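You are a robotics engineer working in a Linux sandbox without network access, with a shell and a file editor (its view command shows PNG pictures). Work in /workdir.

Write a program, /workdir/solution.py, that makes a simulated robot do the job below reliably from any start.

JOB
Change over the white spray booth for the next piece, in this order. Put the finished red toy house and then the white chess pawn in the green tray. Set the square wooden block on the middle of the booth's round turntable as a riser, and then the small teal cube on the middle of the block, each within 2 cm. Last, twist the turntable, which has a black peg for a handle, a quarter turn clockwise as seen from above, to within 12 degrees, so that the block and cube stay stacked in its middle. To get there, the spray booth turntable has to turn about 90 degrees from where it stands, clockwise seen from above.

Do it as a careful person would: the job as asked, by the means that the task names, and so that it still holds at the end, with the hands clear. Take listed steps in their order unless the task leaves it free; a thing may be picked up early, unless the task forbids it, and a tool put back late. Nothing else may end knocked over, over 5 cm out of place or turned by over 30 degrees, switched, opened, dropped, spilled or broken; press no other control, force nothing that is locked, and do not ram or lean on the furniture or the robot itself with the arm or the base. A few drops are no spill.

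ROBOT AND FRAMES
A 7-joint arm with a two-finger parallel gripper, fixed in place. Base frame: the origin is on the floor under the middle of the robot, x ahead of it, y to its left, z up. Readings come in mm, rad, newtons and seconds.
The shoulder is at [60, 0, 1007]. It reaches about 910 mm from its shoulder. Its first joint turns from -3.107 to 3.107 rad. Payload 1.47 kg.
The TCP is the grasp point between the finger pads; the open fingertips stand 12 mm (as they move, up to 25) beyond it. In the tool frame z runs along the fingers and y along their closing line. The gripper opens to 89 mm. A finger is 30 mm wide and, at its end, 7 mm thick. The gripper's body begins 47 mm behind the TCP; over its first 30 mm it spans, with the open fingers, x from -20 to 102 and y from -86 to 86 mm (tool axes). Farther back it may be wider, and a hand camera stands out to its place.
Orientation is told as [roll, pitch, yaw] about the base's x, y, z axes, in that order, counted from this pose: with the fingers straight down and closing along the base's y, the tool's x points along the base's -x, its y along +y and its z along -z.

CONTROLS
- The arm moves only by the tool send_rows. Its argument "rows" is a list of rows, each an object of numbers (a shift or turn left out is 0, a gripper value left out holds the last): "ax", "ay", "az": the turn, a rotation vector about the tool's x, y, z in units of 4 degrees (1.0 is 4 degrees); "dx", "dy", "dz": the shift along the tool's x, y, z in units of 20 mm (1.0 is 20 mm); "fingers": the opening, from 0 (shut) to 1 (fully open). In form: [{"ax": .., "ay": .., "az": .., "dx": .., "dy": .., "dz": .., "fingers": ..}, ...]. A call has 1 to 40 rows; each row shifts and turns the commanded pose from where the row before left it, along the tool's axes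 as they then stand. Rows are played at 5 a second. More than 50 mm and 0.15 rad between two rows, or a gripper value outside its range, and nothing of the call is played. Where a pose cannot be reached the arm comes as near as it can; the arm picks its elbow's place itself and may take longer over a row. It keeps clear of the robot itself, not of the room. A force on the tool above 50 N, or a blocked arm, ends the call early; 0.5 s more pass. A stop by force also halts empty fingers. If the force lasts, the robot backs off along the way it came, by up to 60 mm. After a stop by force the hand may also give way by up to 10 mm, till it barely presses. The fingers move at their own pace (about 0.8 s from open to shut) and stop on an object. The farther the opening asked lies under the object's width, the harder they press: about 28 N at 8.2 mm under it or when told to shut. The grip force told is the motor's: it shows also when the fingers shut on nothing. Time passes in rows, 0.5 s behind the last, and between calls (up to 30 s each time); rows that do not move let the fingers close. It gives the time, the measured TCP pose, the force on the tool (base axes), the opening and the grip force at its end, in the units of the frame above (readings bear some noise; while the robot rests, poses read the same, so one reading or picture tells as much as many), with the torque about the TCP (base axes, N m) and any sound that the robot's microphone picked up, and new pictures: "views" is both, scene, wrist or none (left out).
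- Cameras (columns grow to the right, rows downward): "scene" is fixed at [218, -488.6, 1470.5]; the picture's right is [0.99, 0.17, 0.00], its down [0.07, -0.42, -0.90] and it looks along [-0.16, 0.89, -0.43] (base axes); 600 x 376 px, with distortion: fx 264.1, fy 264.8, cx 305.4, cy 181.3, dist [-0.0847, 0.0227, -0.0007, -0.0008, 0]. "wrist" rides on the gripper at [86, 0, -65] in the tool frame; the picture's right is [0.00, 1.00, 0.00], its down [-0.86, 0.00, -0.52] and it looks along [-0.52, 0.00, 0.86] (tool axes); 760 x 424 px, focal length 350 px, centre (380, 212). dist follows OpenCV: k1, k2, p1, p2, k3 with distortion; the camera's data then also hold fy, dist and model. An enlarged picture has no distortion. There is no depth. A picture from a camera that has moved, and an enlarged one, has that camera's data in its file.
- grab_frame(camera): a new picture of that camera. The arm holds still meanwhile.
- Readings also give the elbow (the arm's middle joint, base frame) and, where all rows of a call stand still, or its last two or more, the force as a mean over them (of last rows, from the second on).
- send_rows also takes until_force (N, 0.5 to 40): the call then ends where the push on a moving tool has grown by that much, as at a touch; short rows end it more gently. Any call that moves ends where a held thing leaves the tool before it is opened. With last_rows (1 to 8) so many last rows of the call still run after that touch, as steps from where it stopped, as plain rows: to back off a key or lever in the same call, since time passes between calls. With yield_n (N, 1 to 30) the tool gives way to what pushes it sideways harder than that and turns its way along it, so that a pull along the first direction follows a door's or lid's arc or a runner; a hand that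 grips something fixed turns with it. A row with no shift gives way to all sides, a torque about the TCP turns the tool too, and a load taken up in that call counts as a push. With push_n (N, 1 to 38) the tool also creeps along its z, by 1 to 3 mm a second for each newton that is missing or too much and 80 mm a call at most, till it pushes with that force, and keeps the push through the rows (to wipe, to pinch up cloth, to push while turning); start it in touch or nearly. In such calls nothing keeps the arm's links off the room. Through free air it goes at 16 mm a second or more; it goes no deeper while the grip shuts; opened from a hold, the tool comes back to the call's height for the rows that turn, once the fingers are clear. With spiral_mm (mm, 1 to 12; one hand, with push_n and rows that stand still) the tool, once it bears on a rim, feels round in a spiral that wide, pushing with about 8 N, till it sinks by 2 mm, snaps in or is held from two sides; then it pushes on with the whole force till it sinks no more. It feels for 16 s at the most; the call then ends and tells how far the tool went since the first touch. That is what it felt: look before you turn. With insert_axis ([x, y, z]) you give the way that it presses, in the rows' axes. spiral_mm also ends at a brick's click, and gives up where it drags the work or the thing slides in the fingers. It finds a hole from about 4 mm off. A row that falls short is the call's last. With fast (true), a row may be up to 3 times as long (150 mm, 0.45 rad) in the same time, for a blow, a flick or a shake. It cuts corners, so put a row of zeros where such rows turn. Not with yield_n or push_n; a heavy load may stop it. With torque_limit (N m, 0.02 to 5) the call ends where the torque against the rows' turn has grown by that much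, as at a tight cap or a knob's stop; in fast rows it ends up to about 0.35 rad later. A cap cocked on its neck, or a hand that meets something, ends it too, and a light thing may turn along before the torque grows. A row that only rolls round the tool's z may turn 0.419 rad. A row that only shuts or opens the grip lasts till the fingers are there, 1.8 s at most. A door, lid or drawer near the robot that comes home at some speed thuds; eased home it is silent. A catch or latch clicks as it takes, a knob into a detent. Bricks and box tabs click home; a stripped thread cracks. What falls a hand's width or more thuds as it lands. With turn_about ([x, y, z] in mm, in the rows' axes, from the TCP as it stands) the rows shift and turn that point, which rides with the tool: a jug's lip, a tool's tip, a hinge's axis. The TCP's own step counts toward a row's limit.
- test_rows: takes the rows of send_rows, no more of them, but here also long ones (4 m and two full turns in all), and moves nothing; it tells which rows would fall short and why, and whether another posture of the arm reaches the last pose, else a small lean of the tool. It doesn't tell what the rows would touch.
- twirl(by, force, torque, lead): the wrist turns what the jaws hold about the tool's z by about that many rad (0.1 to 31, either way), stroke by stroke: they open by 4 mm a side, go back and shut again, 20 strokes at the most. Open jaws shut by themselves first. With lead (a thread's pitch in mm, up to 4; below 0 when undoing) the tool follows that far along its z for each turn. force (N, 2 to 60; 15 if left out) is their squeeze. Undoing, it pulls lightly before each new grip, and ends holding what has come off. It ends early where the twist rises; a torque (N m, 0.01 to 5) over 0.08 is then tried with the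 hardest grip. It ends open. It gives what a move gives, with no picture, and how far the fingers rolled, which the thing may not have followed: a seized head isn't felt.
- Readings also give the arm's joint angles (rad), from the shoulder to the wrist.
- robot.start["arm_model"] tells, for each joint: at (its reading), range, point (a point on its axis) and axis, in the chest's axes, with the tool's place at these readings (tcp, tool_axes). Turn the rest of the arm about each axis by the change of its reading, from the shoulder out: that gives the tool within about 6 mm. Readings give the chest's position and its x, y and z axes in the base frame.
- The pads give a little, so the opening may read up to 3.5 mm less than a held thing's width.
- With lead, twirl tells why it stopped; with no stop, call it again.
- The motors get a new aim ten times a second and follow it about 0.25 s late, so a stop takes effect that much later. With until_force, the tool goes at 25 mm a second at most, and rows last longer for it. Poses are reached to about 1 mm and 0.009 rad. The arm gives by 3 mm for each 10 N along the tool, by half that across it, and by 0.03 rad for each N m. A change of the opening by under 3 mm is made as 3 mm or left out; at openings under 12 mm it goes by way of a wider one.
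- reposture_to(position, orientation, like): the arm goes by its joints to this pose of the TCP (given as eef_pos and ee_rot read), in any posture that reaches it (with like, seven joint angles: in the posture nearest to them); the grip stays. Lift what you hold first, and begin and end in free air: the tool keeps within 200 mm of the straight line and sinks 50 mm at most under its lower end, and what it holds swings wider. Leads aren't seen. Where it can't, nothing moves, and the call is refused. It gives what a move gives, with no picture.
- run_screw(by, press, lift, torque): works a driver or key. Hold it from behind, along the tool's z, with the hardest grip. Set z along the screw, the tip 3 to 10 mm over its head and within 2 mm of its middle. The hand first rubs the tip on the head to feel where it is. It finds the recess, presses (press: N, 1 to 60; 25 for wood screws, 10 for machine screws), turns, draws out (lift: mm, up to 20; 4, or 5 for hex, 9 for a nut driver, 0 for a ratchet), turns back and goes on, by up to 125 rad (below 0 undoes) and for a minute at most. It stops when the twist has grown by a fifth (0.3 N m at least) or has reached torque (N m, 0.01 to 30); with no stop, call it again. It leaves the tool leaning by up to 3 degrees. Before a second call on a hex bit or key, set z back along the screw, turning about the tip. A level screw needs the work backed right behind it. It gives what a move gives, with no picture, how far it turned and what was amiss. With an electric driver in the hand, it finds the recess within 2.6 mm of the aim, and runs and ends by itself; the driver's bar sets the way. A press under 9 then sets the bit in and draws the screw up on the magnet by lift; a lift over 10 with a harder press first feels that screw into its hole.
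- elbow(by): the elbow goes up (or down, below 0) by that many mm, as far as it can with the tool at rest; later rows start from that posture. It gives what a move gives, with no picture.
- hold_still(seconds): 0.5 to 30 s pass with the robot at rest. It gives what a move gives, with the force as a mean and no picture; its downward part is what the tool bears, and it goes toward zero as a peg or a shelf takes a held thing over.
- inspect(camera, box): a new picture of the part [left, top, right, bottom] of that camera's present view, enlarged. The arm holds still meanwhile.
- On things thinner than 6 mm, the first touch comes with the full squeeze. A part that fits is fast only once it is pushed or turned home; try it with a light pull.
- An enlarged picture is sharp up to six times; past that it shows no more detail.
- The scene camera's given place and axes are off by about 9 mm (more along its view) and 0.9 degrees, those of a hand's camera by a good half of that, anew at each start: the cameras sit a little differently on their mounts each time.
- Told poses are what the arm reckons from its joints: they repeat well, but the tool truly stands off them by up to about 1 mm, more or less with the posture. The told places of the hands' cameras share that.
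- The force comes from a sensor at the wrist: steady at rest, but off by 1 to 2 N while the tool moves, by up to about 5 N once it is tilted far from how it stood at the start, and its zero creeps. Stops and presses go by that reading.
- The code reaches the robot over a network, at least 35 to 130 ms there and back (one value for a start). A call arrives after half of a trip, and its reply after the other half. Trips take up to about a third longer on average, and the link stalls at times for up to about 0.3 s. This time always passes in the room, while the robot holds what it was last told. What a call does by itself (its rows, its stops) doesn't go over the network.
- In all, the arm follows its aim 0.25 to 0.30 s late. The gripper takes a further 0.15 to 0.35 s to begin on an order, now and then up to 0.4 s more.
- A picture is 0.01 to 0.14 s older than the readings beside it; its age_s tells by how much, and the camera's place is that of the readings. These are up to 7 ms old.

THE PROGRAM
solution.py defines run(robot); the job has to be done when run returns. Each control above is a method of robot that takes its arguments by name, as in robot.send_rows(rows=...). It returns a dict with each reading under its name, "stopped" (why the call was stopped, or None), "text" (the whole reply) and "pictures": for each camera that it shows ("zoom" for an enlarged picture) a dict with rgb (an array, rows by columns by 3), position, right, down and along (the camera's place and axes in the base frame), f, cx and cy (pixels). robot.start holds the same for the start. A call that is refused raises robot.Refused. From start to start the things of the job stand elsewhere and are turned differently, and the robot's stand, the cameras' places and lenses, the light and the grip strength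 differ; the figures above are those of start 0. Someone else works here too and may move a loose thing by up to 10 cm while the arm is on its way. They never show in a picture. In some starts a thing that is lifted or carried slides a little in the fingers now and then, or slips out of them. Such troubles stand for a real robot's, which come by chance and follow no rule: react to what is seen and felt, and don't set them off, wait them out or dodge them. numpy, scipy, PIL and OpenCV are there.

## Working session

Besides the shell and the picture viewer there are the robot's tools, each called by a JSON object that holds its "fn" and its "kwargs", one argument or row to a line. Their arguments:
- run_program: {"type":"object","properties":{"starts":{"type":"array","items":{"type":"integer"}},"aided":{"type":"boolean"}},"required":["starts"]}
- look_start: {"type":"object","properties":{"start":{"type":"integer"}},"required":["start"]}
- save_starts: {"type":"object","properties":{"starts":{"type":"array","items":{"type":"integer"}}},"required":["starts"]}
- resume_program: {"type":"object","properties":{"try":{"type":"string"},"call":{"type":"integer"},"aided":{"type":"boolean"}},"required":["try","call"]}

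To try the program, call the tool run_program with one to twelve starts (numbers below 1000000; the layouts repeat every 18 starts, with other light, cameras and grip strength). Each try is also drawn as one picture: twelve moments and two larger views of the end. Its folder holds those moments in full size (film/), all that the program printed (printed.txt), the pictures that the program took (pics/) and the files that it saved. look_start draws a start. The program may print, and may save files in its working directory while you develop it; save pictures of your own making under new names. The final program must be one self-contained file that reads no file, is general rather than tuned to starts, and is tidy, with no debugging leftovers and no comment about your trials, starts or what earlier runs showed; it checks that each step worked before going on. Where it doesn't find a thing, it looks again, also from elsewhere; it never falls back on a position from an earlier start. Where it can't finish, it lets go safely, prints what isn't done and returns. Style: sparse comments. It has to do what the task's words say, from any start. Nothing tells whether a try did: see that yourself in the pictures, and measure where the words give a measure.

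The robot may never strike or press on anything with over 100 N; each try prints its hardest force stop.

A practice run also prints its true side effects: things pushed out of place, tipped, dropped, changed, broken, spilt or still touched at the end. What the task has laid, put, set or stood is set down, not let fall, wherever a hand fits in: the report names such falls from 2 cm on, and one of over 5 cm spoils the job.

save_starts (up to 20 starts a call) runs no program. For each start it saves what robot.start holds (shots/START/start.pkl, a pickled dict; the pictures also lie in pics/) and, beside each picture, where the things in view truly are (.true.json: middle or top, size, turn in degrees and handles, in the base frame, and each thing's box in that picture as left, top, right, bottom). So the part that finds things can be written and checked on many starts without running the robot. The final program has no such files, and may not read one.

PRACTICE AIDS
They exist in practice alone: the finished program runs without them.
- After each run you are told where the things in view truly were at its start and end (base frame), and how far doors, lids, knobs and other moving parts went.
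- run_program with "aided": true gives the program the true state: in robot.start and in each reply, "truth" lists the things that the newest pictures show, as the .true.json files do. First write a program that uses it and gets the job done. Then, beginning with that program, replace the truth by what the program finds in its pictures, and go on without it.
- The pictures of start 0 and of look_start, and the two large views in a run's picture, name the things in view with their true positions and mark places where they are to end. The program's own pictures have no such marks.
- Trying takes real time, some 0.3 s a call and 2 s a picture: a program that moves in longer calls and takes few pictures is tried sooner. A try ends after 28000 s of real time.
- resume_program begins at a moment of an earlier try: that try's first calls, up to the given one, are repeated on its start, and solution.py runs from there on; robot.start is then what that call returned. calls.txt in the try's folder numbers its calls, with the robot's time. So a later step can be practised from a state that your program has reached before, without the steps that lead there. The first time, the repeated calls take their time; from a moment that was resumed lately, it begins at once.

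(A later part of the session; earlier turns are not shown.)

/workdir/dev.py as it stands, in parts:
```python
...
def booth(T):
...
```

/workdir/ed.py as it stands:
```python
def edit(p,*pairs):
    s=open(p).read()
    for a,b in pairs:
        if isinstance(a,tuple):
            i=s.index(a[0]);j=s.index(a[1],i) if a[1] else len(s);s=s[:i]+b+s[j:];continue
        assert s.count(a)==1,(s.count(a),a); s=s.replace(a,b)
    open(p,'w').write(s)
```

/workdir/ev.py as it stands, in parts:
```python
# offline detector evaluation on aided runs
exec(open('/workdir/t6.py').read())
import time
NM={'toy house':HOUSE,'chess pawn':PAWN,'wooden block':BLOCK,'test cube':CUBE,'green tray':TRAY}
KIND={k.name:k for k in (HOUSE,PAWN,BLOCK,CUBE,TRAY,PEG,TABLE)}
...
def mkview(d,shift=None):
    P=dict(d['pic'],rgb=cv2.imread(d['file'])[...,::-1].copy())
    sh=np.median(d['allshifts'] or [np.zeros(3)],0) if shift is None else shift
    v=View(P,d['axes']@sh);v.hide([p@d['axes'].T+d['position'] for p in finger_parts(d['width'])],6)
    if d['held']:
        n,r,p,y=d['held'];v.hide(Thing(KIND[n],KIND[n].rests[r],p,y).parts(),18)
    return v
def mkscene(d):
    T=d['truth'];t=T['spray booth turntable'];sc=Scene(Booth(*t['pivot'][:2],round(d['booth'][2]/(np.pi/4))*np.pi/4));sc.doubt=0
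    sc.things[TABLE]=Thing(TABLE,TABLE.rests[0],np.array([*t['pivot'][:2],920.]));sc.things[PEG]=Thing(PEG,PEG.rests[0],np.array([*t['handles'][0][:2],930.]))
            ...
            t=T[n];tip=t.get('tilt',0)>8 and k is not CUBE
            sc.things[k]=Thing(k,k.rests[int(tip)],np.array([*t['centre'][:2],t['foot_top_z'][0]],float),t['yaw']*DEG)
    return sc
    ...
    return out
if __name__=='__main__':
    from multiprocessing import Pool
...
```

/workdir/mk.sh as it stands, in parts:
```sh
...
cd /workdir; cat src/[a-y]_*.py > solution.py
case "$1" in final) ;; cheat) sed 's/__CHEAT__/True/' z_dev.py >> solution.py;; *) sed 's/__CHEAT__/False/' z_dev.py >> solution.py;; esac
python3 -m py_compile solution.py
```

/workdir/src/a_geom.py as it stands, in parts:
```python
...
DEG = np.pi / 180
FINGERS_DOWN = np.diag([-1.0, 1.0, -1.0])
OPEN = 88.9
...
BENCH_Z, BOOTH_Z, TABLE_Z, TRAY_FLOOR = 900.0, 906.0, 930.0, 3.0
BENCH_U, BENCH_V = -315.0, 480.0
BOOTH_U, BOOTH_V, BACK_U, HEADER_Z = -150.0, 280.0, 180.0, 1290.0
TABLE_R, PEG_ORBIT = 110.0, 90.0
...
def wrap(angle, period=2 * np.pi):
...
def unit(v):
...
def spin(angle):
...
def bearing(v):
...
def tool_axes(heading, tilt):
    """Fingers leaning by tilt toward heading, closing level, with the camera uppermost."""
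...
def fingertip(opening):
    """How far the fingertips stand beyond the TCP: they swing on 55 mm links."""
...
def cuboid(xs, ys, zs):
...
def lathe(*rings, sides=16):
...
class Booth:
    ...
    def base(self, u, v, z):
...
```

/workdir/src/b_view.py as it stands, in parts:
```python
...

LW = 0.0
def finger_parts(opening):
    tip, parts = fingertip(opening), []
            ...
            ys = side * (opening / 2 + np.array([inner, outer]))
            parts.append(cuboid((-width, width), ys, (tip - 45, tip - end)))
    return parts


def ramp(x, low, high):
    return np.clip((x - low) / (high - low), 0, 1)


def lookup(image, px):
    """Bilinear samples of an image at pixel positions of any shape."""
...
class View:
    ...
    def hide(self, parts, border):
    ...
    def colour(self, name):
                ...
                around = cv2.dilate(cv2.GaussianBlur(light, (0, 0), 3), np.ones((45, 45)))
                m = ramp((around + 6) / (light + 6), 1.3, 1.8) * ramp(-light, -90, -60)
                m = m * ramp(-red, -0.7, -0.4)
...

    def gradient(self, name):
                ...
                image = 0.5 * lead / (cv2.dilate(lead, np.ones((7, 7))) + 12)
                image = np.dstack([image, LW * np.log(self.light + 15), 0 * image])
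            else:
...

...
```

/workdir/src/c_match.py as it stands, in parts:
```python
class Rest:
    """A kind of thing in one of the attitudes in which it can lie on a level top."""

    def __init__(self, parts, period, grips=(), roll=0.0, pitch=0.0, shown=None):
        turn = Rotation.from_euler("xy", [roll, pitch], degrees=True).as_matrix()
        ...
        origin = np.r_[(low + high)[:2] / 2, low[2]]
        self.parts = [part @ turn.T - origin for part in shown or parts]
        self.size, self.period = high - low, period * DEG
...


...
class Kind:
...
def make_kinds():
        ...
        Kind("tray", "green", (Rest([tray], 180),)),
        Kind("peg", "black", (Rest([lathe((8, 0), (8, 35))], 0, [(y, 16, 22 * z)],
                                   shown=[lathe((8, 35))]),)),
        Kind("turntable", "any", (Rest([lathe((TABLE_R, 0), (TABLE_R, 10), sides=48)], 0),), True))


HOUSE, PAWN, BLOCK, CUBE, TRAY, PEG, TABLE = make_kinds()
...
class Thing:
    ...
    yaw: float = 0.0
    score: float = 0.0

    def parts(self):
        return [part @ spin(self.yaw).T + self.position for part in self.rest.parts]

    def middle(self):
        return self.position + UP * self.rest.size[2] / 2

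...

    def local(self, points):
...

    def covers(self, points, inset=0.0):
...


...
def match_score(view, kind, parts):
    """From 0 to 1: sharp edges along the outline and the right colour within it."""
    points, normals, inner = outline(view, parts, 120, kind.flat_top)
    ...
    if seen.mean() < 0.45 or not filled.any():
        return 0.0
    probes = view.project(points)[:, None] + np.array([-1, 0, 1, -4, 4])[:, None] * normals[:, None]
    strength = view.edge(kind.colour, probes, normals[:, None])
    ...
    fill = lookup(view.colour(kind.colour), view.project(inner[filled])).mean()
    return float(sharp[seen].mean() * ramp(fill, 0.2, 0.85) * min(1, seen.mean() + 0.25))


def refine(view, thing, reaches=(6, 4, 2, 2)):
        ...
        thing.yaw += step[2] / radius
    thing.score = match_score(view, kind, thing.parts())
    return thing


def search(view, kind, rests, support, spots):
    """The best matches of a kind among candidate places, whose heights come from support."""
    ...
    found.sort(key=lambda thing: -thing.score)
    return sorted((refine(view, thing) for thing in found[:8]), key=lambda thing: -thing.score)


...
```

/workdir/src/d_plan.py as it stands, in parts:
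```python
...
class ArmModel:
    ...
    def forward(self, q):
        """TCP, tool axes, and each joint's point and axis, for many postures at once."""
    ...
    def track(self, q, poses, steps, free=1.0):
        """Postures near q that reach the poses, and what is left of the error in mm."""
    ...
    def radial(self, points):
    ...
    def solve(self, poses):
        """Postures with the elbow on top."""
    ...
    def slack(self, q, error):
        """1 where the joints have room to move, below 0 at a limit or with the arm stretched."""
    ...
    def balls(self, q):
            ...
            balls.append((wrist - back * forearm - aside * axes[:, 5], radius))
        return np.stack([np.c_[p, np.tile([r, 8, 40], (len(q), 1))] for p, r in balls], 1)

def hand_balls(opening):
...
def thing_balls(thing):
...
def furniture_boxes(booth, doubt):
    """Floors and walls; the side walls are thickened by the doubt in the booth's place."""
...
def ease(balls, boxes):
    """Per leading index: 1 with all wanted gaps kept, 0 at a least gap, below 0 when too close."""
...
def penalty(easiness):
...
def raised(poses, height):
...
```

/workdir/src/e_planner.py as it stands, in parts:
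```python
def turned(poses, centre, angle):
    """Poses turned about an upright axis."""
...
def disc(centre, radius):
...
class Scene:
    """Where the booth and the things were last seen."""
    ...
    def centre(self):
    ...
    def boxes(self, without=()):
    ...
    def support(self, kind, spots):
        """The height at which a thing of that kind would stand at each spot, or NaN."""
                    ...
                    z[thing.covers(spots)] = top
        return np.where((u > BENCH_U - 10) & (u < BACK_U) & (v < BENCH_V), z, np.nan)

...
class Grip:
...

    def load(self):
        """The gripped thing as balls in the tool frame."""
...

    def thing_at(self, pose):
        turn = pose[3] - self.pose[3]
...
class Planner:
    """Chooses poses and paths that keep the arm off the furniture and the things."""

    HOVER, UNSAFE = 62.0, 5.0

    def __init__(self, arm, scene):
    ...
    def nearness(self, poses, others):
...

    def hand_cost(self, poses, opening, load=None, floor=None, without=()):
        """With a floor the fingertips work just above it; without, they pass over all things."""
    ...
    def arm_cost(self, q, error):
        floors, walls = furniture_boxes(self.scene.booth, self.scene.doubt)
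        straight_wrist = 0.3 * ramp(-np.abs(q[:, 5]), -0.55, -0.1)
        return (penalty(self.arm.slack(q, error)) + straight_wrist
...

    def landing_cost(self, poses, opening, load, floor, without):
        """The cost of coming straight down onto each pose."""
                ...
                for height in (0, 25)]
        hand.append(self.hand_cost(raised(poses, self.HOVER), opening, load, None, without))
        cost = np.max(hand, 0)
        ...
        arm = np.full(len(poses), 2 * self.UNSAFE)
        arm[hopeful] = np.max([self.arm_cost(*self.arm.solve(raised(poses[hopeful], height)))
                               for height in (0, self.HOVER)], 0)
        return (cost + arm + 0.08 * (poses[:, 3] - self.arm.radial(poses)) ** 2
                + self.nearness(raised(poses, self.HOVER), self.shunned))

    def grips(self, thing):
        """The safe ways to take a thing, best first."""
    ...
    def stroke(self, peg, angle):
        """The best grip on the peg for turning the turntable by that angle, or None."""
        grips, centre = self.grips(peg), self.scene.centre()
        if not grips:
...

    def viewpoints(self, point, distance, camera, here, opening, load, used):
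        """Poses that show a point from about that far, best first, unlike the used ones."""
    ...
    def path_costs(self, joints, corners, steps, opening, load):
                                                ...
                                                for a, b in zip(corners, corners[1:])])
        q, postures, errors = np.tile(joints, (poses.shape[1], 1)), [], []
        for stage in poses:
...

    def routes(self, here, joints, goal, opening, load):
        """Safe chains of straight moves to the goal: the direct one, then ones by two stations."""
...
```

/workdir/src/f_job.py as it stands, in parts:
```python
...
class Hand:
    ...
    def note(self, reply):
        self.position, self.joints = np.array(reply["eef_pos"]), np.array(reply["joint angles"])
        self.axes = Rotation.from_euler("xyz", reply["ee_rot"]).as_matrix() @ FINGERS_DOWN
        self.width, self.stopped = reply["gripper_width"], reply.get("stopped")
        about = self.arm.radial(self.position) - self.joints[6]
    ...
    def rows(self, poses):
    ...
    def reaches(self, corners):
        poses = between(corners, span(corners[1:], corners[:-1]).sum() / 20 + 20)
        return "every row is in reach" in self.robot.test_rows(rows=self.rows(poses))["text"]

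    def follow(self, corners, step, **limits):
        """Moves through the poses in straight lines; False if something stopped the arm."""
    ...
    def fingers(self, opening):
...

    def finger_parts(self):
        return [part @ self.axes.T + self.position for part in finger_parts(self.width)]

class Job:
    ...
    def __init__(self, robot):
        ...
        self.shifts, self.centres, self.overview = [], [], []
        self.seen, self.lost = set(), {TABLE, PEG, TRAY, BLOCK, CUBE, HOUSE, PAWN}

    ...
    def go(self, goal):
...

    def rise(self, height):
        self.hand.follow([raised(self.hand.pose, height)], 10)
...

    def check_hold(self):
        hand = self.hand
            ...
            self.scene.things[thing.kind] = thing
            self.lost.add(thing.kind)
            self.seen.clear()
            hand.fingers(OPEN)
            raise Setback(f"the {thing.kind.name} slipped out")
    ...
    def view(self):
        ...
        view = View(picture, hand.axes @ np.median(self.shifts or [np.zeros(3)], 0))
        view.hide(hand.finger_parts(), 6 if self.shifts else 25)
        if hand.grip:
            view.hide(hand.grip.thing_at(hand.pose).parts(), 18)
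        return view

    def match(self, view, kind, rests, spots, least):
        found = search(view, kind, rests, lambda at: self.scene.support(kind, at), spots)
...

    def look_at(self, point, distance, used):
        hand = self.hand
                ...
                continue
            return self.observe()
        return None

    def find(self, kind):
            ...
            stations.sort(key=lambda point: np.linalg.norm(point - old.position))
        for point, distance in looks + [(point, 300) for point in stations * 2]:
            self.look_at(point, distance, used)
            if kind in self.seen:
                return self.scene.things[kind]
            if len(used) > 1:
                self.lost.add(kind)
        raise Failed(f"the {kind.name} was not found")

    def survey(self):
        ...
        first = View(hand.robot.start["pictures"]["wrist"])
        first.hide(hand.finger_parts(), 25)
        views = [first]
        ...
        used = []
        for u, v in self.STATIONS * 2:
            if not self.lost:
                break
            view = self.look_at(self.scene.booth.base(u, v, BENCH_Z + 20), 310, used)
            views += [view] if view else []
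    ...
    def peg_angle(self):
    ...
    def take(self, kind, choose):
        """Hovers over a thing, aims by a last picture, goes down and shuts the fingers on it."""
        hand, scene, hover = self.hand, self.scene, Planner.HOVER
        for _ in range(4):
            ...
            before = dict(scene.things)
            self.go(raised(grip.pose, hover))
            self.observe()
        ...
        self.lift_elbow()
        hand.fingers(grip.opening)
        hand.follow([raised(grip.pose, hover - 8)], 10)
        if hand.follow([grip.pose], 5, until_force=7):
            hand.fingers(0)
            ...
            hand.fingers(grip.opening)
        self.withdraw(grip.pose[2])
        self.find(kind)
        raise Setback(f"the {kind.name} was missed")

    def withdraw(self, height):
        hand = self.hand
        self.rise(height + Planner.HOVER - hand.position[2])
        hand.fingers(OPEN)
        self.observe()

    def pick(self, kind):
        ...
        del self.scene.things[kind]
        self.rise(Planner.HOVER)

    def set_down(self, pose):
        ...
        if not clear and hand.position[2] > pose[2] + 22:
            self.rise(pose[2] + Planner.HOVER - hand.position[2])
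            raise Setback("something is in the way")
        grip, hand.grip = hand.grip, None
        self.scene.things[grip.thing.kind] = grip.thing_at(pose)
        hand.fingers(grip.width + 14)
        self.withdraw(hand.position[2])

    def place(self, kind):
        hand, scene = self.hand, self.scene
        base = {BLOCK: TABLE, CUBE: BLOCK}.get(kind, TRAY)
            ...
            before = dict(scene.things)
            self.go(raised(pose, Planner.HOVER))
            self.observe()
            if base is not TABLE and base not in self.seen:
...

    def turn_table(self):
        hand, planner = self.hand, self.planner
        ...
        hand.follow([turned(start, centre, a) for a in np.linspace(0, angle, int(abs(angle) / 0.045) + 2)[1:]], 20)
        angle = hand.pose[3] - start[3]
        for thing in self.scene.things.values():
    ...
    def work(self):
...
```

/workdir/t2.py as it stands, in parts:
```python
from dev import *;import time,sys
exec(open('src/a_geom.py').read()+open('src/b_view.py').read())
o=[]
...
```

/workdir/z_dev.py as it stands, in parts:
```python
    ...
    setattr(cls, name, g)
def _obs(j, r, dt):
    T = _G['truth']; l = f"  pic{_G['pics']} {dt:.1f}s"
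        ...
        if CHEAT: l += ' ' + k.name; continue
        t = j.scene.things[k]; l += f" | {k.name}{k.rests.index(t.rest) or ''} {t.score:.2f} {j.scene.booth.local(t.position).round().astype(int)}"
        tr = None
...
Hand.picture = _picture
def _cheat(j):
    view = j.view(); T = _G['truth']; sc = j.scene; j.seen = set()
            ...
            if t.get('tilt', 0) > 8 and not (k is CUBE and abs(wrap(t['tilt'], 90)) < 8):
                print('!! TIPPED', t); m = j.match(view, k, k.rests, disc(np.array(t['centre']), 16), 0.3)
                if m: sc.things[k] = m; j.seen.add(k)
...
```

```bash
cd /workdir && export OMP_NUM_THREADS=1 OPENBLAS_NUM_THREADS=1 && python3 - <<'EOF'
from ed import edit
edit('src/b_view.py',
("LW = 0.0\n",""),("LW * np.log","0.6 * np.log"),
("ramp(-light, -90, -60)","ramp(-light, -130, -90)"),
('''            parts.append(cuboid((-width, width), ys, (tip - 45, tip - end)))
    return parts
''','''            parts.append(cuboid((-width, width), ys, (tip - 45, tip - end)))
    return parts


def knuckle_parts(opening):
    tip, half = fingertip(opening), opening / 2
    return [np.vstack([cuboid((-16, 16), (side * half, side * (half + 20)), [tip - 32]),
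                       cuboid((-16, 16), (0, side * (half + 50)), [tip - 68])]) for side in (-1, 1)]
'''))
edit('src/c_match.py',
("grips=(), roll=0.0, pitch=0.0, shown=None","grips=(), roll=0.0, pitch=0.0"),
("for part in shown or parts]","for part in parts]"),
(('''        Kind("peg", "black"''','''        Kind("turntable"'''),'''        Kind("peg", "black", (Rest([lathe((8, 0), (8, 30))], 0, [(y, 17, 23 * z)]),), True),
'''),
('''    score: float = 0.0

    def parts''','''    score: float = 0.0
    share: float = 1.0

    def merit(self):
        return self.score * min(1, self.share + 0.25) + 0.08 * (self.rest is self.kind.rests[0])

    def parts'''),
('''    """From 0 to 1: sharp edges along the outline and the right colour within it."""''','''    """From 0 to 1: sharp edges with the right colour within; and the outline's share in view."""'''),
('''        return 0.0
    probes''','''        return 0.0, 0.0
    probes'''),
("return float(sharp[seen].mean() * ramp(fill, 0.2, 0.85) * min(1, seen.mean() + 0.25))","return float(sharp[seen].mean() * ramp(fill, 0.2, 0.85)), float(seen.mean())"),
("    thing.score = match_score","    thing.score, thing.share = match_score"),
("    return sorted((refine(view, thing) for thing in found[:8]), key=lambda thing: -thing.score)","    return sorted((refine(view, thing) for thing in found[:8]), key=Thing.merit, reverse=True)"),
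)
edit('src/e_planner.py',
(('''        straight_wrist =''','''    def landing_cost'''),'''        # Through its straight position the wrist may flip over and bring the elbow down.
        wrist_bend = (q[:, 5] + 0.15) / 0.65
        return (penalty(self.arm.slack(q, error)) + penalty(wrist_bend)
                + penalty(ease(self.arm.balls(q), floors + walls)))

    def tracked_cost(self, q, stages):
        """The arm's cost at each stage, as it would follow the stages from the postures q."""
        postures, errors = [], []
        for stage in stages:
            q, error = self.arm.track(q, stage, 2)
            postures.append(q)
            errors.append(error)
        return self.arm_cost(np.vstack(postures), np.hstack(errors)).reshape(stages.shape[:2])

'''),
('''        arm[hopeful] = np.max([self.arm_cost(*self.arm.solve(raised(poses[hopeful], height)))
                               for height in (0, self.HOVER)], 0)
''','''        stages = np.linspace(raised(poses[hopeful], self.HOVER), poses[hopeful], 3)
        arm[hopeful] = self.tracked_cost(self.arm.solve(stages[0])[0], stages).max(0)
'''),
(('''        grips, centre = self.grips(peg)''','''    def viewpoints'''),'''        grips = self.grips(peg)[:250]
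        if not grips:
            return None
        poses = np.array([grip.pose for grip in grips])
        arc = np.array([turned(poses, self.scene.centre(), a) for a in np.linspace(0, angle, 13)])
        stages = np.concatenate([[raised(poses, self.HOVER)], arc, [raised(arc[-1], self.HOVER)]])
        costs = self.tracked_cost(self.arm.solve(stages[0])[0], stages).max(0)
        costs += np.max([self.hand_cost(stage, grips[0].opening, None, TABLE_Z, [PEG, BLOCK, CUBE])
                         for stage in stages[2::3]], 0)
        best = np.argmin(np.where(costs < self.UNSAFE, costs + [grip.cost / 2 for grip in grips], np.inf))
        return grips[best] if costs[best] < self.UNSAFE else None

'''),
(('''        q, postures, errors = np.tile''','''    def routes'''),'''        costs = self.tracked_cost(np.tile(joints, (poses.shape[1], 1)), poses)
        return poses, costs + self.hand_cost(np.vstack(poses), opening, load).reshape(costs.shape)

'''),
("(u > BENCH_U - 10) & (u < BACK_U)","(u > BENCH_U - 5) & (u < BACK_U)"),
)
edit('src/f_job.py',
('''    def finger_parts(self):
        return [part @ self.axes.T + self.position for part in finger_parts(self.width)]''','''    def parts(self):
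        return [part @ self.axes.T + self.position
                for part in finger_parts(self.width) + knuckle_parts(self.width)]'''),
("view.hide(hand.finger_parts(), 6","view.hide(hand.parts(), 6"),
("first.hide(hand.finger_parts(), 25)","first.hide(hand.parts(), 25)"),
('''        self.seen, self.lost = set(), {TABLE''','''        self.seen, self.tumbled = set(), set()
        self.lost = {TABLE'''),
('''            self.lost.add(thing.kind)
''','''            self.lost.add(thing.kind)
            self.tumbled.add(thing.kind)
'''),
(("    def match(self","    def look_at"),'''    def match(self, view, kind, centre, radius, least):
        """The best match near a place, of those that are good enough and well in view."""
        rests = kind.rests if kind in self.tumbled else kind.rests[:1]
        found = search(view, kind, rests, lambda at: self.scene.support(kind, at), disc(centre, radius))
        in_view = 0.6 if kind in (TRAY, TABLE) else 0.85
        return next((thing for thing in found if thing.score > least and thing.share > in_view), None)

    def sight(self, view, kind, least):
        """A thing as this picture shows it, or None: where it was, or else where it has gone."""
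        old = self.scene.things.get(kind)
        if kind in self.lost:
            return self.match(view, kind, self.scene.centre(), 620, least)
        if old is None:
            return None
        same = refine(view, old, (10, 6, 4, 2, 2))
        if same.score < 0.75 or kind in self.tumbled:
            better = self.match(view, kind, old.position, 130, max(least, same.score - 0.02))
            if better:
                return better
        if same.score < 0.5:
            return None
        return same if same.share > (0.55 if kind is TRAY else 0.85) else old

    def observe(self, least=0.7):
        """Takes a picture and brings the scene up to date with it."""
        view, scene = self.view(), self.scene
        self.seen = set()
        if len(self.centres) < 3 and not self.hand.grip:
            table = self.match(view, TABLE, scene.centre(), 10 + 2 * scene.doubt, 0.7 * least)
            if table:
                self.centres.append(table.position)
                table.position = np.mean(self.centres, 0)
                scene.booth, scene.doubt = Booth(*table.position[:2], scene.booth.angle), 0.0
                scene.things[TABLE] = table
                self.lost.discard(TABLE)
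        for kind in () if TABLE in self.lost else (PEG, TRAY, BLOCK, CUBE, HOUSE, PAWN):
            thing = self.sight(view, kind, least)
            if thing:
                scene.things[kind] = thing
                self.lost.discard(kind)
                self.seen.add(kind)
        return view

'''),
("def look_at(self, point, distance, used):","def look_at(self, point, distance, used, least):"),
("            return self.observe()\n","            return self.observe(least)\n"),
('''        for point, distance in looks + [(point, 300) for point in stations * 2]:
            self.look_at(point, distance, used)
            if kind in self.seen:
                return self.scene.things[kind]
            if len(used) > 1:
                self.lost.add(kind)
''','''        for least in (0.7, 0.58):
            for point, distance in looks + [(point, 300) for point in stations]:
                self.look_at(point, distance, used, least)
                if kind in self.seen:
                    return self.scene.things[kind]
                if len(used) > 1:
                    self.lost.add(kind)
                    self.tumbled.add(kind)
'''),
('''        for u, v in self.STATIONS * 2:
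            if not self.lost:
                break
            view = self.look_at(self.scene.booth.base(u, v, BENCH_Z + 20), 310, used)''','''        for least, (u, v) in itertools.product((0.7, 0.58), self.STATIONS):
            if not self.lost:
                break
            view = self.look_at(self.scene.booth.base(u, v, BENCH_Z + 20), 310, used, least)'''),
('''        self.rise(height + Planner.HOVER - hand.position[2])
        hand.fingers(OPEN)
''','''        self.rise(height + Planner.HOVER - hand.position[2])
        if not hand.stopped:
            hand.fingers(OPEN)
'''),
)
edit('z_dev.py',
("def _cheat(j):","def _cheat(j, least=0):"),("def _obs(j, r, dt):","def _obs(j, r, dt, *a):"),
("m = j.match(view, k, k.rests, disc(np.array(t['centre']), 16), 0.3)","j.tumbled.add(k); m = j.match(view, k, np.array(t['centre']), 16, 0.3)"),
("{t.score:.2f} {j.scene","{t.score:.2f}{'' if t.share > .95 else f'/{t.share:.1f}'} {j.scene"))
edit('ev.py',("finger_parts(d['width'])]","finger_parts(d['width'])+knuckle_parts(d['width'])]"))
EOF
cat > fake.py <<'EOF'
# kinematic stand-in for planner stress tests
exec(open('/workdir/t6.py').read())
import time,collections
NM={'toy house':HOUSE,'chess pawn':PAWN,'wooden block':BLOCK,'test cube':CUBE,'green tray':TRAY}
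LAY={}
def layout(s):
    T={}
    for k in range(s%18,72,18): T.update(load(k)[1])
    return T
class Fake:
    class Refused(Exception): pass
    def __init__(s,start,scene):
        s.start=start;s.A=ArmModel(start);s.q=np.array([start['joint angles']]);s.w=OPEN;s.scene=scene;s.min=dict(gap=999,q6=9,err=0,elb=0);s.rowsn=0;s.where={}
    def reply(s,stopped=None):
        t,R,P,_=s.A.forward(s.q)
        return {'eef_pos':t[0],'ee_rot':Rotation.from_matrix(R[0]@FINGERS_DOWN).as_euler('xyz'),'joint angles':s.q[0],'gripper_width':s.w,'stopped':stopped,'text':'every row is in reach'}
    def rec(s,err):
        fl,wa=furniture_boxes(s.scene.booth,0);B=s.A.balls(s.q);B[...,4]=0;B[...,5]=1000;g=ease(B,fl+wa)[0]*1000
        t,R,_,_=s.A.forward(s.q);hb=hand_balls(s.w)[0];hb[:,:3]=hb[:,:3]@R[0].T+t[0];hb[:,4]=0;hb[:,5]=1000;g=min(g,ease(hb[None],wa)[0]*1000+15)
        for k,v in (('gap',g),('q6',s.q[0,5]),('err',-err)):
            if v<s.min[k]: s.min[k]=v;s.where[k]=s.phase
    def play(s,rows,rec=True):
        t,R,_,_=s.A.forward(s.q);p,R=t[0],R[0];worst=0
        for r in rows:
            if 'fingers' in r: s.w=r['fingers']*OPEN or s.gw;continue
            p=p+R@[r['dx'],r['dy'],r['dz']]*20;R=R@Rotation.from_rotvec(np.array([r['ax'],r['ay'],r['az']])*4*DEG).as_matrix()
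            pose=np.r_[p,bearing(R[:,1])+np.pi/2,np.arctan2(R[2,0],-R[2,2])][None]
            s.q,e=s.A.track(s.q,pose,4);s.q=np.clip(s.q,s.A.range[:,0],s.A.range[:,1]);worst=max(worst,e[0])
            if rec: s.rec(e[0]);s.rowsn+=1
        return worst
    def send_rows(s,rows,until_force=None):
        if until_force==4: s.play(rows[:len(rows)*16//28]);return s.reply('touch')
        s.play(rows);return s.reply()
    def test_rows(s,rows):
        q=s.q;e=s.play(rows,False);s.q=q;return dict(text='every row is in reach' if e<5 else 'no')
    def elbow(s,by):
        t,R,_,_=s.A.forward(s.q);h=s.job.hand.pose[None]
        for k in range(12):
            q=s.q.copy();q[0,2]*=.7;s.q=s.A.track(q,h,6,free=[1,1,0,1,1,1,1])[0]
        return s.reply()
def trial(seed):
    rng=np.random.default_rng(seed);s=seed%72;d,_=load(s);T=layout(s);c,a=booth(T);sc=Scene(Booth(*c,a));sc.doubt=0
    sc.things[TABLE]=Thing(TABLE,TABLE.rests[0],np.r_[c,920.]);sc.things[PEG]=Thing(PEG,PEG.rests[0],sc.booth.base(0,-90,930.))
    for n,k in NM.items(): t=T[n];sc.things[k]=Thing(k,k.rests[0],np.array([*t['centre'][:2],t['foot_top_z'][0]],float),t['yaw']*DEG)
    moved=''
    if seed>=18:
        k=[HOUSE,PAWN,BLOCK,CUBE,TRAY][rng.integers(5)];t=sc.things[k]
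        for _ in range(200):
            n=Thing(k,t.rest,t.position+spin(rng.uniform(0,7))[:,0]*rng.uniform(30,100),rng.uniform(0,7) if k is not TRAY else t.yaw+rng.normal()*.2)
            P=np.vstack(n.parts());z=sc.support(TRAY if k is TRAY else k,P if k is not TRAY else n.position[None]+cuboid((-40,40),(-40,40),[0]))
            B=thing_balls(n);B[:,4]=3;B[:,5]=4
            if np.all(np.abs(z-t.position[2])<1) and ease(B[None],[b for b in sc.boxes([k])+furniture_boxes(sc.booth,0)[1]+furniture_boxes(sc.booth,0)[0] if b[7]>t.position[2]+1])[0]>0 and not (k is TRAY and any(n.covers(o.position,-45) for o in sc.things.values() if o is not t)):
                sc.things[k]=n;moved=f"{k.name}{sc.booth.local(n.position)[:2].round()}";break
    F=Fake(d,sc);J=Job(F);F.job=J;F.phase='survey';log=[];truth=dict(sc.things)
    def observe(least=0):
        if J.lost>={TABLE}: J.scene.things.update(truth);J.scene.booth=sc.booth;J.scene.doubt=0;J.lost.clear()
        J.lost.clear();J.seen=set(J.scene.things)
    J.observe=observe
    take=J.take
    def mytake(kind,choose):
        F.phase='take '+kind.name
        def ch(t):
            g=choose(t)
            if g: F.gw=g.width;ch.g=g
            return g
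        try: r=take(kind,ch)
        except Setback as e: log.append(f"[{kind.name}: {e}]");raise
        log.append(f"{kind.name[0:2]} h{(r.pose[3]-F.A.radial(r.pose))/DEG:.0f}t{r.pose[4]/DEG:.0f} {r.cost:.1f}");F.phase='after '+kind.name;return r
    J.take=mytake
    place=J.place
    def myplace(kind):
        try: place(kind)
        except Setback as e: log.append(f"[place {kind.name}: {e}]");raise
    J.place=myplace
    t0=time.process_time();ok='ok'
    try: J.work()
    except Failed as e: ok='FAIL '+str(e)
    m=F.min
    flag=ok!='ok' or m['gap']<15 or m['q6']<0 or m['err']<-3 or any('[' in l for l in log)
    return flag,f"{seed} {ok} {moved} gap {m['gap']:.0f}@{F.where.get('gap')} q6 {m['q6']:.2f}@{F.where.get('q6')} err {-m['err']:.0f} rows {F.rowsn} {time.process_time()-t0:.0f}s | "+' | '.join(log[:9])
if __name__=='__main__':
    from multiprocessing import Pool
    with Pool(2) as p:
        n=0
        for flag,l in p.imap(trial,range(int(sys.argv[1]),int(sys.argv[2]))):
            n+=flag
            if flag or len(sys.argv)>3: print(l,flush=True)
    print('flagged',n)
EOF
time python3 fake.py 0 18 all
```

```text
0 ok  gap 15@take peg q6 0.05@after peg err 0 rows 468 4s | ho h-9t40 0.4 | pa h-43t35 0.1 | bl h-57t45 0.2 | cu h87t50 0.4 | pe h54t40 0.7
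1 ok  gap 20@take peg q6 0.15@take house err 0 rows 447 4s | ho h-6t40 0.4 | pa h47t35 0.1 | bl h-41t45 0.2 | cu h42t55 0.3 | pe h29t40 0.5
2 ok  gap 20@take peg q6 0.18@after peg err 0 rows 449 4s | ho h-22t40 0.2 | pa h37t25 0.0 | bl h-22t45 0.3 | cu h-24t55 0.3 | pe h26t40 0.5
3 ok  gap 20@take peg q6 0.18@after peg err 0 rows 451 4s | ho h8t40 0.3 | pa h40t40 0.1 | bl h-24t45 0.2 | cu h-22t55 0.4 | pe h22t40 0.5
4 FAIL no room to take the block  gap -50@after pawn q6 0.35@after house err 0 rows 314 19s | ho h-28t40 0.4 | pa h-14t30 0.0 | [block: the way was not free] | [block: the way was not free] | [block: the way was not free] | [block: the way was not free] | [block: the way was not free] | [block: the way was not free] | [block: the way was not free]
5 ok  gap 16@after pawn q6 0.11@after peg err 0 rows 481 5s | ho h37t45 0.2 | pa h-37t35 0.1 | bl h44t45 0.2 | cu h-37t55 0.3 | pe h21t40 0.5 | pe h-29t60 0.4
6 FAIL the way was not free  gap 27@take pawn q6 0.31@take pawn err 0 rows 250 22s | ho h52t45 0.3 | pa h-17t30 0.0 | [block: the way was not free] | [block: the way was not free] | [block: the way was not free] | [block: the way was not free] | [block: the way was not free] | [block: the way was not free] | [block: the way was not free]
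7 ok  gap 20@take peg q6 0.12@after peg err 0 rows 460 3s | ho h-19t40 0.2 | pa h15t25 0.0 | bl h-49t45 0.2 | cu h-87t55 0.4 | pe h26t40 0.5
8 ok  gap 20@take peg q6 0.06@after peg err 0 rows 482 4s | ho h3t40 0.5 | pa h-7t20 0.0 | bl h79t45 0.3 | cu h-33t55 0.3 | pe h25t40 0.5 | pe h-25t60 0.4
9 ok  gap 20@after peg q6 0.08@take block err 0 rows 521 5s | ho h-17t40 0.2 | pa h94t40 0.3 | bl h14t40 0.5 | cu h93t55 0.5 | pe h36t40 0.5
10 FAIL no room to take the block  gap -49@after house q6 0.26@after house err 0 rows 366 19s | ho h-19t40 0.4 | [pawn: the way was not free] | pa h41t30 0.1 | [block: the way was not free] | [block: the way was not free] | [block: the way was not free] | [block: the way was not free] | [block: the way was not free] | [block: the way was not free]
11 ok  gap 20@take peg q6 0.16@after house err 0 rows 454 4s | ho h-8t40 0.4 | pa h41t25 0.0 | bl h-45t45 0.2 | cu h-26t55 0.3 | pe h26t40 0.5
12 ok  gap 20@take peg q6 0.11@after peg err 0 rows 475 4s | ho h9t40 0.4 | pa h29t30 0.0 | bl h-99t45 0.4 | cu h25t55 0.3 | pe h25t40 0.5
13 FAIL no room to take the block  gap -51@take pawn q6 0.35@take house err 0 rows 320 18s | ho h-21t40 0.2 | pa h15t25 0.0 | [place pawn: the way was not free] | [block: the way was not free] | [block: the way was not free] | [block: the way was not free] | [block: the way was not free] | [block: the way was not free] | [block: the way was not free]
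14 ok  gap 20@take peg q6 0.05@after peg err 0 rows 477 4s | ho h45t45 0.2 | pa h-14t15 0.0 | bl h68t40 0.2 | cu h43t55 0.3 | pe h24t40 0.5 | pe h38t40 0.1
15 ok  gap -67@take peg q6 0.33@take house err 0 rows 697 7s | ho h23t40 0.2 | pa h32t40 0.1 | bl h59t40 0.2 | [cube: the way was not free] | [cube: the way was not free] | cu h-72t50 1.3 | pe h54t40 0.7
16 ok  gap 20@take peg q6 0.06@after peg err 0 rows 520 4s | ho h-12t35 0.3 | pa h-4t25 0.0 | bl h-23t45 0.2 | cu h-96t55 0.5 | pe h29t40 0.5 | pe h-20t60 0.5
17 ok  gap 20@take peg q6 0.10@after peg err 0 rows 431 3s | ho h-27t45 0.2 | pa h19t25 0.0 | bl h86t45 0.3 | cu h41t55 0.3 | pe h30t40 0.7
flagged 5
real	1m10.119s
user	2m17.450s
sys	0m1.029s
```

```bash
cd /workdir && export OMP_NUM_THREADS=1 OPENBLAS_NUM_THREADS=1 && python3 - <<'EOF'
from ed import edit
edit('fake.py',(("        for k in range(12):\n            q=s.q.copy()","        return s.reply()\ndef trial"),"        s.q=s.A.solve(h)[0]\n"))
edit('src/e_planner.py',
(('    def load(self):','    def thing_at'),'''    def in_tool(self, points):
        return (points - self.pose[:3]) @ tool_axes(*self.pose[3:])

    def load(self):
        """The gripped thing as balls in the tool frame."""
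        balls = thing_balls(self.thing)
        return np.c_[self.in_tool(balls[:, :3]), balls[:, 3:]]

'''),
("    HOVER, UNSAFE = 62.0, 5.0\n","    UNSAFE = 5.0\n"),
('''    def hand_cost(self''','''    def above(self, poses):
        """Hovering poses; in the booth they lean back, which keeps the wrist under the header."""
        hover = raised(poses, 62)
        hover[..., 4] += 10 * DEG * ramp(self.scene.booth.local(poses[..., :3])[..., 0], BOOTH_U, -60)
        return hover

    def hand_cost(self'''),
("hand.append(self.hand_cost(raised(poses, self.HOVER), opening","hover = self.above(poses)\n        hand.append(self.hand_cost(hover, opening"),
("np.linspace(raised(poses[hopeful], self.HOVER), poses[hopeful], 3)","np.linspace(hover[hopeful], poses[hopeful], 3)"),
("self.nearness(raised(poses, self.HOVER), self.shunned)","self.nearness(hover, self.shunned)"),
("[[raised(poses, self.HOVER)], arc, [raised(arc[-1], self.HOVER)]]","[[self.above(poses)], arc, [self.above(arc[-1])]]"),
)
edit('src/f_job.py',
(('    def rise(self','    def check_hold'),'''    def rise(self):
        self.hand.follow([self.planner.above(self.hand.pose)], 10)
        self.check_hold()

'''),
('''        if hand.grip:
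            view.hide(hand.grip.thing_at(hand.pose).parts(), 18)
''','''        if hand.grip:
            view.hide([hand.grip.in_tool(part) @ hand.axes.T + hand.position
                       for part in hand.grip.thing.parts()], 18)
'''),
("hand, scene, hover = self.hand, self.scene, Planner.HOVER","hand, scene = self.hand, self.scene"),
("self.go(raised(grip.pose, hover))","self.go(self.planner.above(grip.pose))"),
('''        hand.follow([raised(grip.pose, hover - 8)], 10)
        if hand.follow([grip.pose], 5, until_force=7):''','''        if hand.follow([raised(grip.pose, 45), grip.pose], 5, until_force=7):'''),
("        self.withdraw(grip.pose[2])\n","        self.withdraw()\n"),
('''    def withdraw(self, height):
        hand = self.hand
        self.rise(height + Planner.HOVER - hand.position[2])
        if not hand.stopped:
            hand.fingers(OPEN)
''','''    def withdraw(self):
        self.rise()
        if not self.hand.stopped:
            self.hand.fingers(OPEN)
'''),
("        self.rise(Planner.HOVER)\n","        self.rise()\n"),
("            self.rise(pose[2] + Planner.HOVER - hand.position[2])\n","            self.rise()\n"),
('''        hand.fingers(grip.width + 14)
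        self.withdraw(hand.position[2])''','''        hand.fingers(grip.width + 14)
        self.withdraw()'''),
('''        hand.fingers(grip.opening)
        self.withdraw(hand.position[2])''','''        hand.fingers(grip.opening)
        self.withdraw()'''),
('''            self.go(raised(pose, Planner.HOVER))
            self.observe()''','''            self.go(self.planner.above(pose))
            self.observe()'''),
('''                self.go(raised(pose, Planner.HOVER))
''','''                self.go(self.planner.above(pose))
'''),
)
EOF
time python3 fake.py 0 18 all
```

```text
0 ok  gap 23@take peg q6 0.20@after peg err 0 rows 507 4s | ho h-9t35 0.3 | pa h-43t35 0.1 | bl h35t35 0.1 | cu h86t45 0.3 | pe h54t35 0.3
1 ok  gap 13@take house q6 0.13@after peg err 0 rows 480 3s | ho h-6t30 0.2 | pa h47t35 0.1 | bl h-41t35 0.1 | cu h42t45 0.2 | pe h29t40 0.3
2 ok  gap 25@after peg q6 0.11@after peg err 0 rows 475 3s | ho h-22t35 0.1 | pa h37t35 0.1 | bl h-22t35 0.1 | cu h67t45 0.2 | pe h26t40 0.1
3 ok  gap 17@take house q6 0.34@after peg err 0 rows 483 3s | ho h8t30 0.1 | pa h9t25 0.0 | bl h-24t35 0.1 | cu h70t45 0.2 | pe h22t35 0.2
4 ok  gap 13@take peg q6 0.21@after peg err 0 rows 535 4s | ho h-28t35 0.3 | pa h-14t30 0.0 | bl h40t35 0.1 | cu h31t45 0.1 | pe h25t35 0.1 | pe h21t30 0.1
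5 ok  gap 18@after peg q6 0.10@after peg err 0 rows 476 5s | ho h37t35 0.1 | pa h-37t40 0.1 | bl h44t35 0.1 | cu h-37t45 0.1 | pe h6t45 1.1
6 ok  gap 17@take peg q6 0.21@after peg err 0 rows 542 4s | ho h52t35 0.2 | pa h-17t30 0.0 | bl h-33t35 0.1 | cu h79t45 0.3 | pe h29t35 0.1 | pe h11t30 0.3
7 ok  gap 17@take house q6 0.11@after peg err 0 rows 497 4s | ho h-18t30 0.0 | pa h15t25 0.0 | bl h42t35 0.1 | cu h-87t45 0.3 | pe h26t40 0.1
8 ok  gap 12@take peg q6 0.16@after house err 0 rows 517 4s | ho h3t35 0.3 | pa h-7t20 0.0 | bl h79t35 0.2 | cu h-33t45 0.1 | pe h25t35 0.1 | pe h21t30 0.2
9 ok  gap 23@take peg q6 0.17@take block err 0 rows 502 4s | ho h-17t35 0.1 | pa h94t40 0.3 | bl h14t35 0.3 | cu h93t45 0.3 | pe h51t35 0.1
10 ok  gap 21@take peg q6 0.21@after cube err 0 rows 499 4s | ho h-19t35 0.1 | pa h-35t35 0.1 | bl h-33t35 0.1 | cu h-81t45 0.3 | pe h56t35 0.2
11 ok  gap 24@take pawn q6 0.12@after house err 0 rows 478 3s | ho h-8t35 0.2 | pa h41t25 0.0 | bl h-45t35 0.1 | cu h-26t45 0.2 | pe h26t40 0.2
12 ok  gap 22@after house q6 0.10@after peg err 0 rows 506 4s | ho h9t35 0.2 | pa h29t30 0.0 | bl h82t35 0.2 | cu h25t50 0.3 | pe h25t40 0.2
13 ok  gap 13@take peg q6 0.21@after peg err 0 rows 542 4s | ho h-21t30 0.0 | pa h15t25 0.0 | bl h18t35 0.2 | cu h-86t45 0.3 | pe h25t35 0.1 | pe h21t30 0.1
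14 ok  gap 17@take peg q6 0.22@after peg err 0 rows 517 4s | ho h45t35 0.1 | pa h-14t15 0.0 | bl h68t35 0.1 | cu h42t45 0.2 | pe h24t35 0.1 | pe h23t30 0.3
15 ok  gap 19@take house q6 0.20@after peg err 0 rows 508 4s | ho h22t30 0.0 | pa h32t40 0.1 | bl h59t35 0.1 | cu h-72t45 0.2 | pe h54t35 0.6
16 ok  gap 17@take peg q6 0.21@after peg err 0 rows 556 4s | ho h-12t30 0.1 | pa h-35t35 0.1 | bl h-23t35 0.1 | cu h-96t45 0.3 | pe h29t35 0.4 | pe h11t30 0.1
17 ok  gap 26@take house q6 0.10@after peg err 0 rows 466 3s | ho h-27t35 0.1 | pa h19t25 0.0 | bl h86t35 0.2 | cu h40t45 0.2 | pe h30t40 0.2
flagged 4
real	0m35.150s
user	1m8.806s
sys	0m0.714s
```

```bash
cd /workdir && export OMP_NUM_THREADS=1 OPENBLAS_NUM_THREADS=1 && python3 - <<'EOF'
from ed import edit
edit('src/d_plan.py',("np.tile([r, 8, 40]","np.tile([r, 10, 45]"))
edit('src/e_planner.py',("                + penalty(ease(self.arm.balls(q), floors + walls)))","                + 1.5 * penalty(ease(self.arm.balls(q), floors + walls)))"),
("np.linspace(0, angle, 13)","np.linspace(0, angle, 10)"),
("np.argmin(np.where(costs < self.UNSAFE, costs + [grip.cost / 2 for grip in grips], np.inf))","np.argmin(np.where(costs < self.UNSAFE, 2 * costs + [grip.cost for grip in grips], np.inf))"))
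edit('src/f_job.py',
(("    def turn_table(self):","        angle = hand.pose[3] - start[3]"),'''    def next_stroke(self):
        """A long turn is made in two strokes, for the wrist's sake."""
        angle = wrap(self.goal_angle - self.peg_angle())
        return angle if abs(angle) < 60 * DEG else angle / 2

    def turn_table(self):
        hand = self.hand
        grip = self.take(PEG, lambda peg: self.planner.stroke(peg, self.next_stroke()))
        angle, peg, start = self.next_stroke(), grip.thing.position, hand.pose
        centre = peg - PEG_ORBIT * unit(peg - self.scene.centre())
        angles = np.linspace(0, angle, int(abs(angle) / (2.5 * DEG)) + 2)[1:]
        hand.follow([turned(start, centre, a) for a in angles], 20)
'''))
EOF
time python3 fake.py 0 18 all | cut -c1-200; python3 fake.py 18 160
```

```text
0 ok  gap 23@take peg q6 0.16@after house err 0 rows 556 4s | ho h-9t35 0.3 | pa h-43t35 0.1 | bl h35t35 0.1 | cu h86t45 0.3 | pe h39t35 0.1 | pe h70t40 0.2
1 ok  gap 17@take peg q6 0.17@after house err 0 rows 516 4s | ho h-6t35 0.3 | pa h47t35 0.1 | bl h-41t40 0.1 | cu h42t45 0.2 | pe h14t35 0.3 | pe h11t30 0.1
2 ok  gap 23@take peg q6 0.23@after peg err 0 rows 522 4s | ho h-22t35 0.1 | pa h37t40 0.1 | bl h-22t35 0.1 | cu h-24t50 0.3 | pe h26t35 0.2 | pe h23t35 0.1
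3 ok  gap 17@take house q6 0.27@take peg err 0 rows 522 4s | ho h8t30 0.2 | pa h9t25 0.0 | bl h-24t35 0.1 | cu h70t45 0.2 | pe h7t35 0.3 | pe h19t35 0.1
4 ok  gap 18@after pawn q6 0.20@after peg err 0 rows 536 4s | ho h-28t35 0.6 | pa h-14t30 0.0 | bl h40t40 0.1 | cu h31t50 0.2 | pe h25t35 0.2 | pe h21t35 0.1
5 ok  gap 23@take peg q6 0.21@after peg err 0 rows 517 4s | ho h37t35 0.1 | pa h-37t40 0.1 | bl h44t40 0.1 | cu h-37t50 0.2 | pe h21t35 0.4 | pe h17t35 0.1
6 ok  gap 23@take peg q6 0.20@after peg err 0 rows 542 4s | ho h52t40 0.2 | pa h-17t30 0.0 | bl h-33t40 0.1 | cu h79t45 0.3 | pe h29t35 0.3 | pe h42t35 0.3
7 ok  gap 17@take house q6 0.25@after peg err 0 rows 532 4s | ho h-18t30 0.1 | pa h15t25 0.0 | bl h42t40 0.1 | cu h-87t45 0.3 | pe h26t35 0.2 | pe h23t35 0.1
8 ok  gap 21@after house q6 0.15@after cube err 0 rows 522 3s | ho h3t35 0.4 | pa h-7t20 0.0 | bl h79t40 0.2 | cu h-33t50 0.2 | pe h25t35 0.3 | pe h21t35 0.1
9 ok  gap 23@take peg q6 0.17@take block err 0 rows 545 4s | ho h-17t35 0.1 | pa h94t40 0.3 | bl h14t35 0.3 | cu h93t45 0.3 | pe h36t35 0.2 | pe h20t35 0.1
10 ok  gap 23@take peg q6 0.22@after cube err 0 rows 541 4s | ho h-19t35 0.1 | pa h-35t35 0.1 | bl h-33t35 0.1 | cu h-81t45 0.3 | pe h26t35 0.1 | pe h26t35 0.0
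11 ok  gap 23@take peg q6 0.16@after house err 0 rows 521 3s | ho h-8t35 0.3 | pa h41t25 0.0 | bl h-45t35 0.1 | cu h-26t50 0.2 | pe h26t35 0.2 | pe h23t35 0.1
12 ok  gap 23@take peg q6 0.05@after house err 0 rows 545 4s | ho h9t35 0.3 | pa h29t30 0.0 | bl h83t40 0.2 | cu h25t50 0.3 | pe h25t35 0.2 | pe h22t35 0.1
13 ok  gap 17@take house q6 0.17@after cube err 0 rows 542 4s | ho h-21t30 0.1 | pa h15t25 0.0 | bl h18t35 0.2 | cu h-86t50 0.4 | pe h25t35 0.2 | pe h21t35 0.1
14 ok  gap 23@take peg q6 0.20@after peg err 0 rows 522 3s | ho h45t40 0.1 | pa h-14t15 0.0 | bl h68t35 0.1 | cu h42t45 0.2 | pe h24t35 0.2 | pe h38t35 0.1
15 ok  gap 19@take house q6 0.17@after peg err 0 rows 551 4s | ho h22t30 0.0 | pa h32t35 0.1 | bl h59t35 0.1 | cu h-72t45 0.2 | pe h39t35 0.2 | pe h54t35 0.1
16 ok  gap 17@take peg q6 0.21@after peg err 0 rows 558 4s | ho h-12t30 0.1 | pa h-35t35 0.1 | bl h-23t35 0.1 | cu h-96t45 0.3 | pe h29t35 0.5 | pe h11t30 0.1
17 ok  gap 23@take peg q6 0.23@after peg err 0 rows 510 3s | ho h-27t35 0.3 | pa h19t25 0.0 | bl h86t40 0.2 | cu h40t45 0.2 | pe h30t35 0.2 | pe h28t35 0.0
flagged 0
20 ok tray[-68. 389.] gap 14@after pawn q6 0.24@after peg err 0 rows 525 4s | ho h-22t40 0.2 | pa h-39t45 0.1 | bl h-22t35 0.1 | cu h-24t50 0.3 | pe h26t35 0.3 | pe h23t35 0.1
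31 ok block[-258.  178.] gap 17@take house q6 0.09@after cube err 0 rows 545 5s | ho h-21t30 0.1 | [pawn: the way was not free] | pa h-47t45 0.2 | bl h-24t35 0.1 | cu h-86t50 0.4 | pe h25t35 0.3 | pe h21t35 0.1
47 FAIL no room to take the house house[ 12. -63.] gap 46@survey q6 0.42@take house err 0 rows 49 3s | [house: no room to take the house] | [house: no room to take the house] | [house: no room to take the house] | [house: no room to take the house] | [house: no room to take the house] | [house: no room to take the house] | [house: no room to take the house] | [house: no room to take the house] | [house: no room to take the house]
73 ok tray[-103.  423.] gap 7@take block q6 0.17@after house err 0 rows 521 4s | ho h-6t35 0.3 | pa h47t25 0.2 | bl h-41t40 0.1 | cu h42t45 0.2 | pe h14t35 0.3 | pe h11t30 0.1
75 ok cube[-211.  252.] gap 17@take house q6 -0.04@take cube err 0 rows 516 4s | ho h8t30 0.2 | pa h9t25 0.0 | bl h67t35 0.5 | cu h8t45 0.7 | pe h7t35 0.3 | pe h19t35 0.1
79 ok house[-62. -17.] gap 10@take peg q6 0.13@after house err 0 rows 525 4s | ho h13t30 0.1 | pa h15t25 0.0 | bl h42t40 0.1 | cu h-87t45 0.3 | pe h26t35 0.2 | pe h23t35 0.1
98 ok pawn[-182.   39.] gap 23@take peg q6 -0.06@after house err 0 rows 526 4s | ho h3t35 0.4 | pa h-4t20 0.0 | bl h79t40 0.2 | cu h-33t50 0.2 | pe h25t35 0.2 | pe h21t35 0.1
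103 ok block[-223.  201.] gap 17@take house q6 0.19@after cube err 0 rows 556 6s | ho h-21t30 0.1 | [pawn: the way was not free] | pa h-47t45 0.2 | bl h74t40 0.2 | cu h-86t50 0.4 | pe h25t35 0.3 | pe h21t35 0.1
117 ok house[ 2. 31.] gap 12@take pawn q6 0.11@take block err 0 rows 542 5s | ho h20t35 0.1 | pa h-27t20 0.0 | bl h14t35 0.3 | cu h93t45 0.3 | pe h36t35 0.2 | pe h20t35 0.1
132 ok tray[-122.  418.] gap 12@after pawn q6 0.13@after house err 0 rows 552 5s | ho h52t40 0.2 | pa h-17t25 0.0 | bl h-33t35 0.1 | cu h79t45 0.3 | pe h29t35 0.2 | pe h42t35 0.1
152 ok cube[-189.   63.] gap 14@take peg q6 0.16@after house err 0 rows 524 4s | ho h3t35 0.4 | pa h8t20 0.0 | bl h79t40 0.2 | cu h-74t50 0.3 | pe h25t35 0.3 | pe h21t35 0.1
flagged 11
real	0m35.028s
user	1m7.674s
sys	0m0.664s
```

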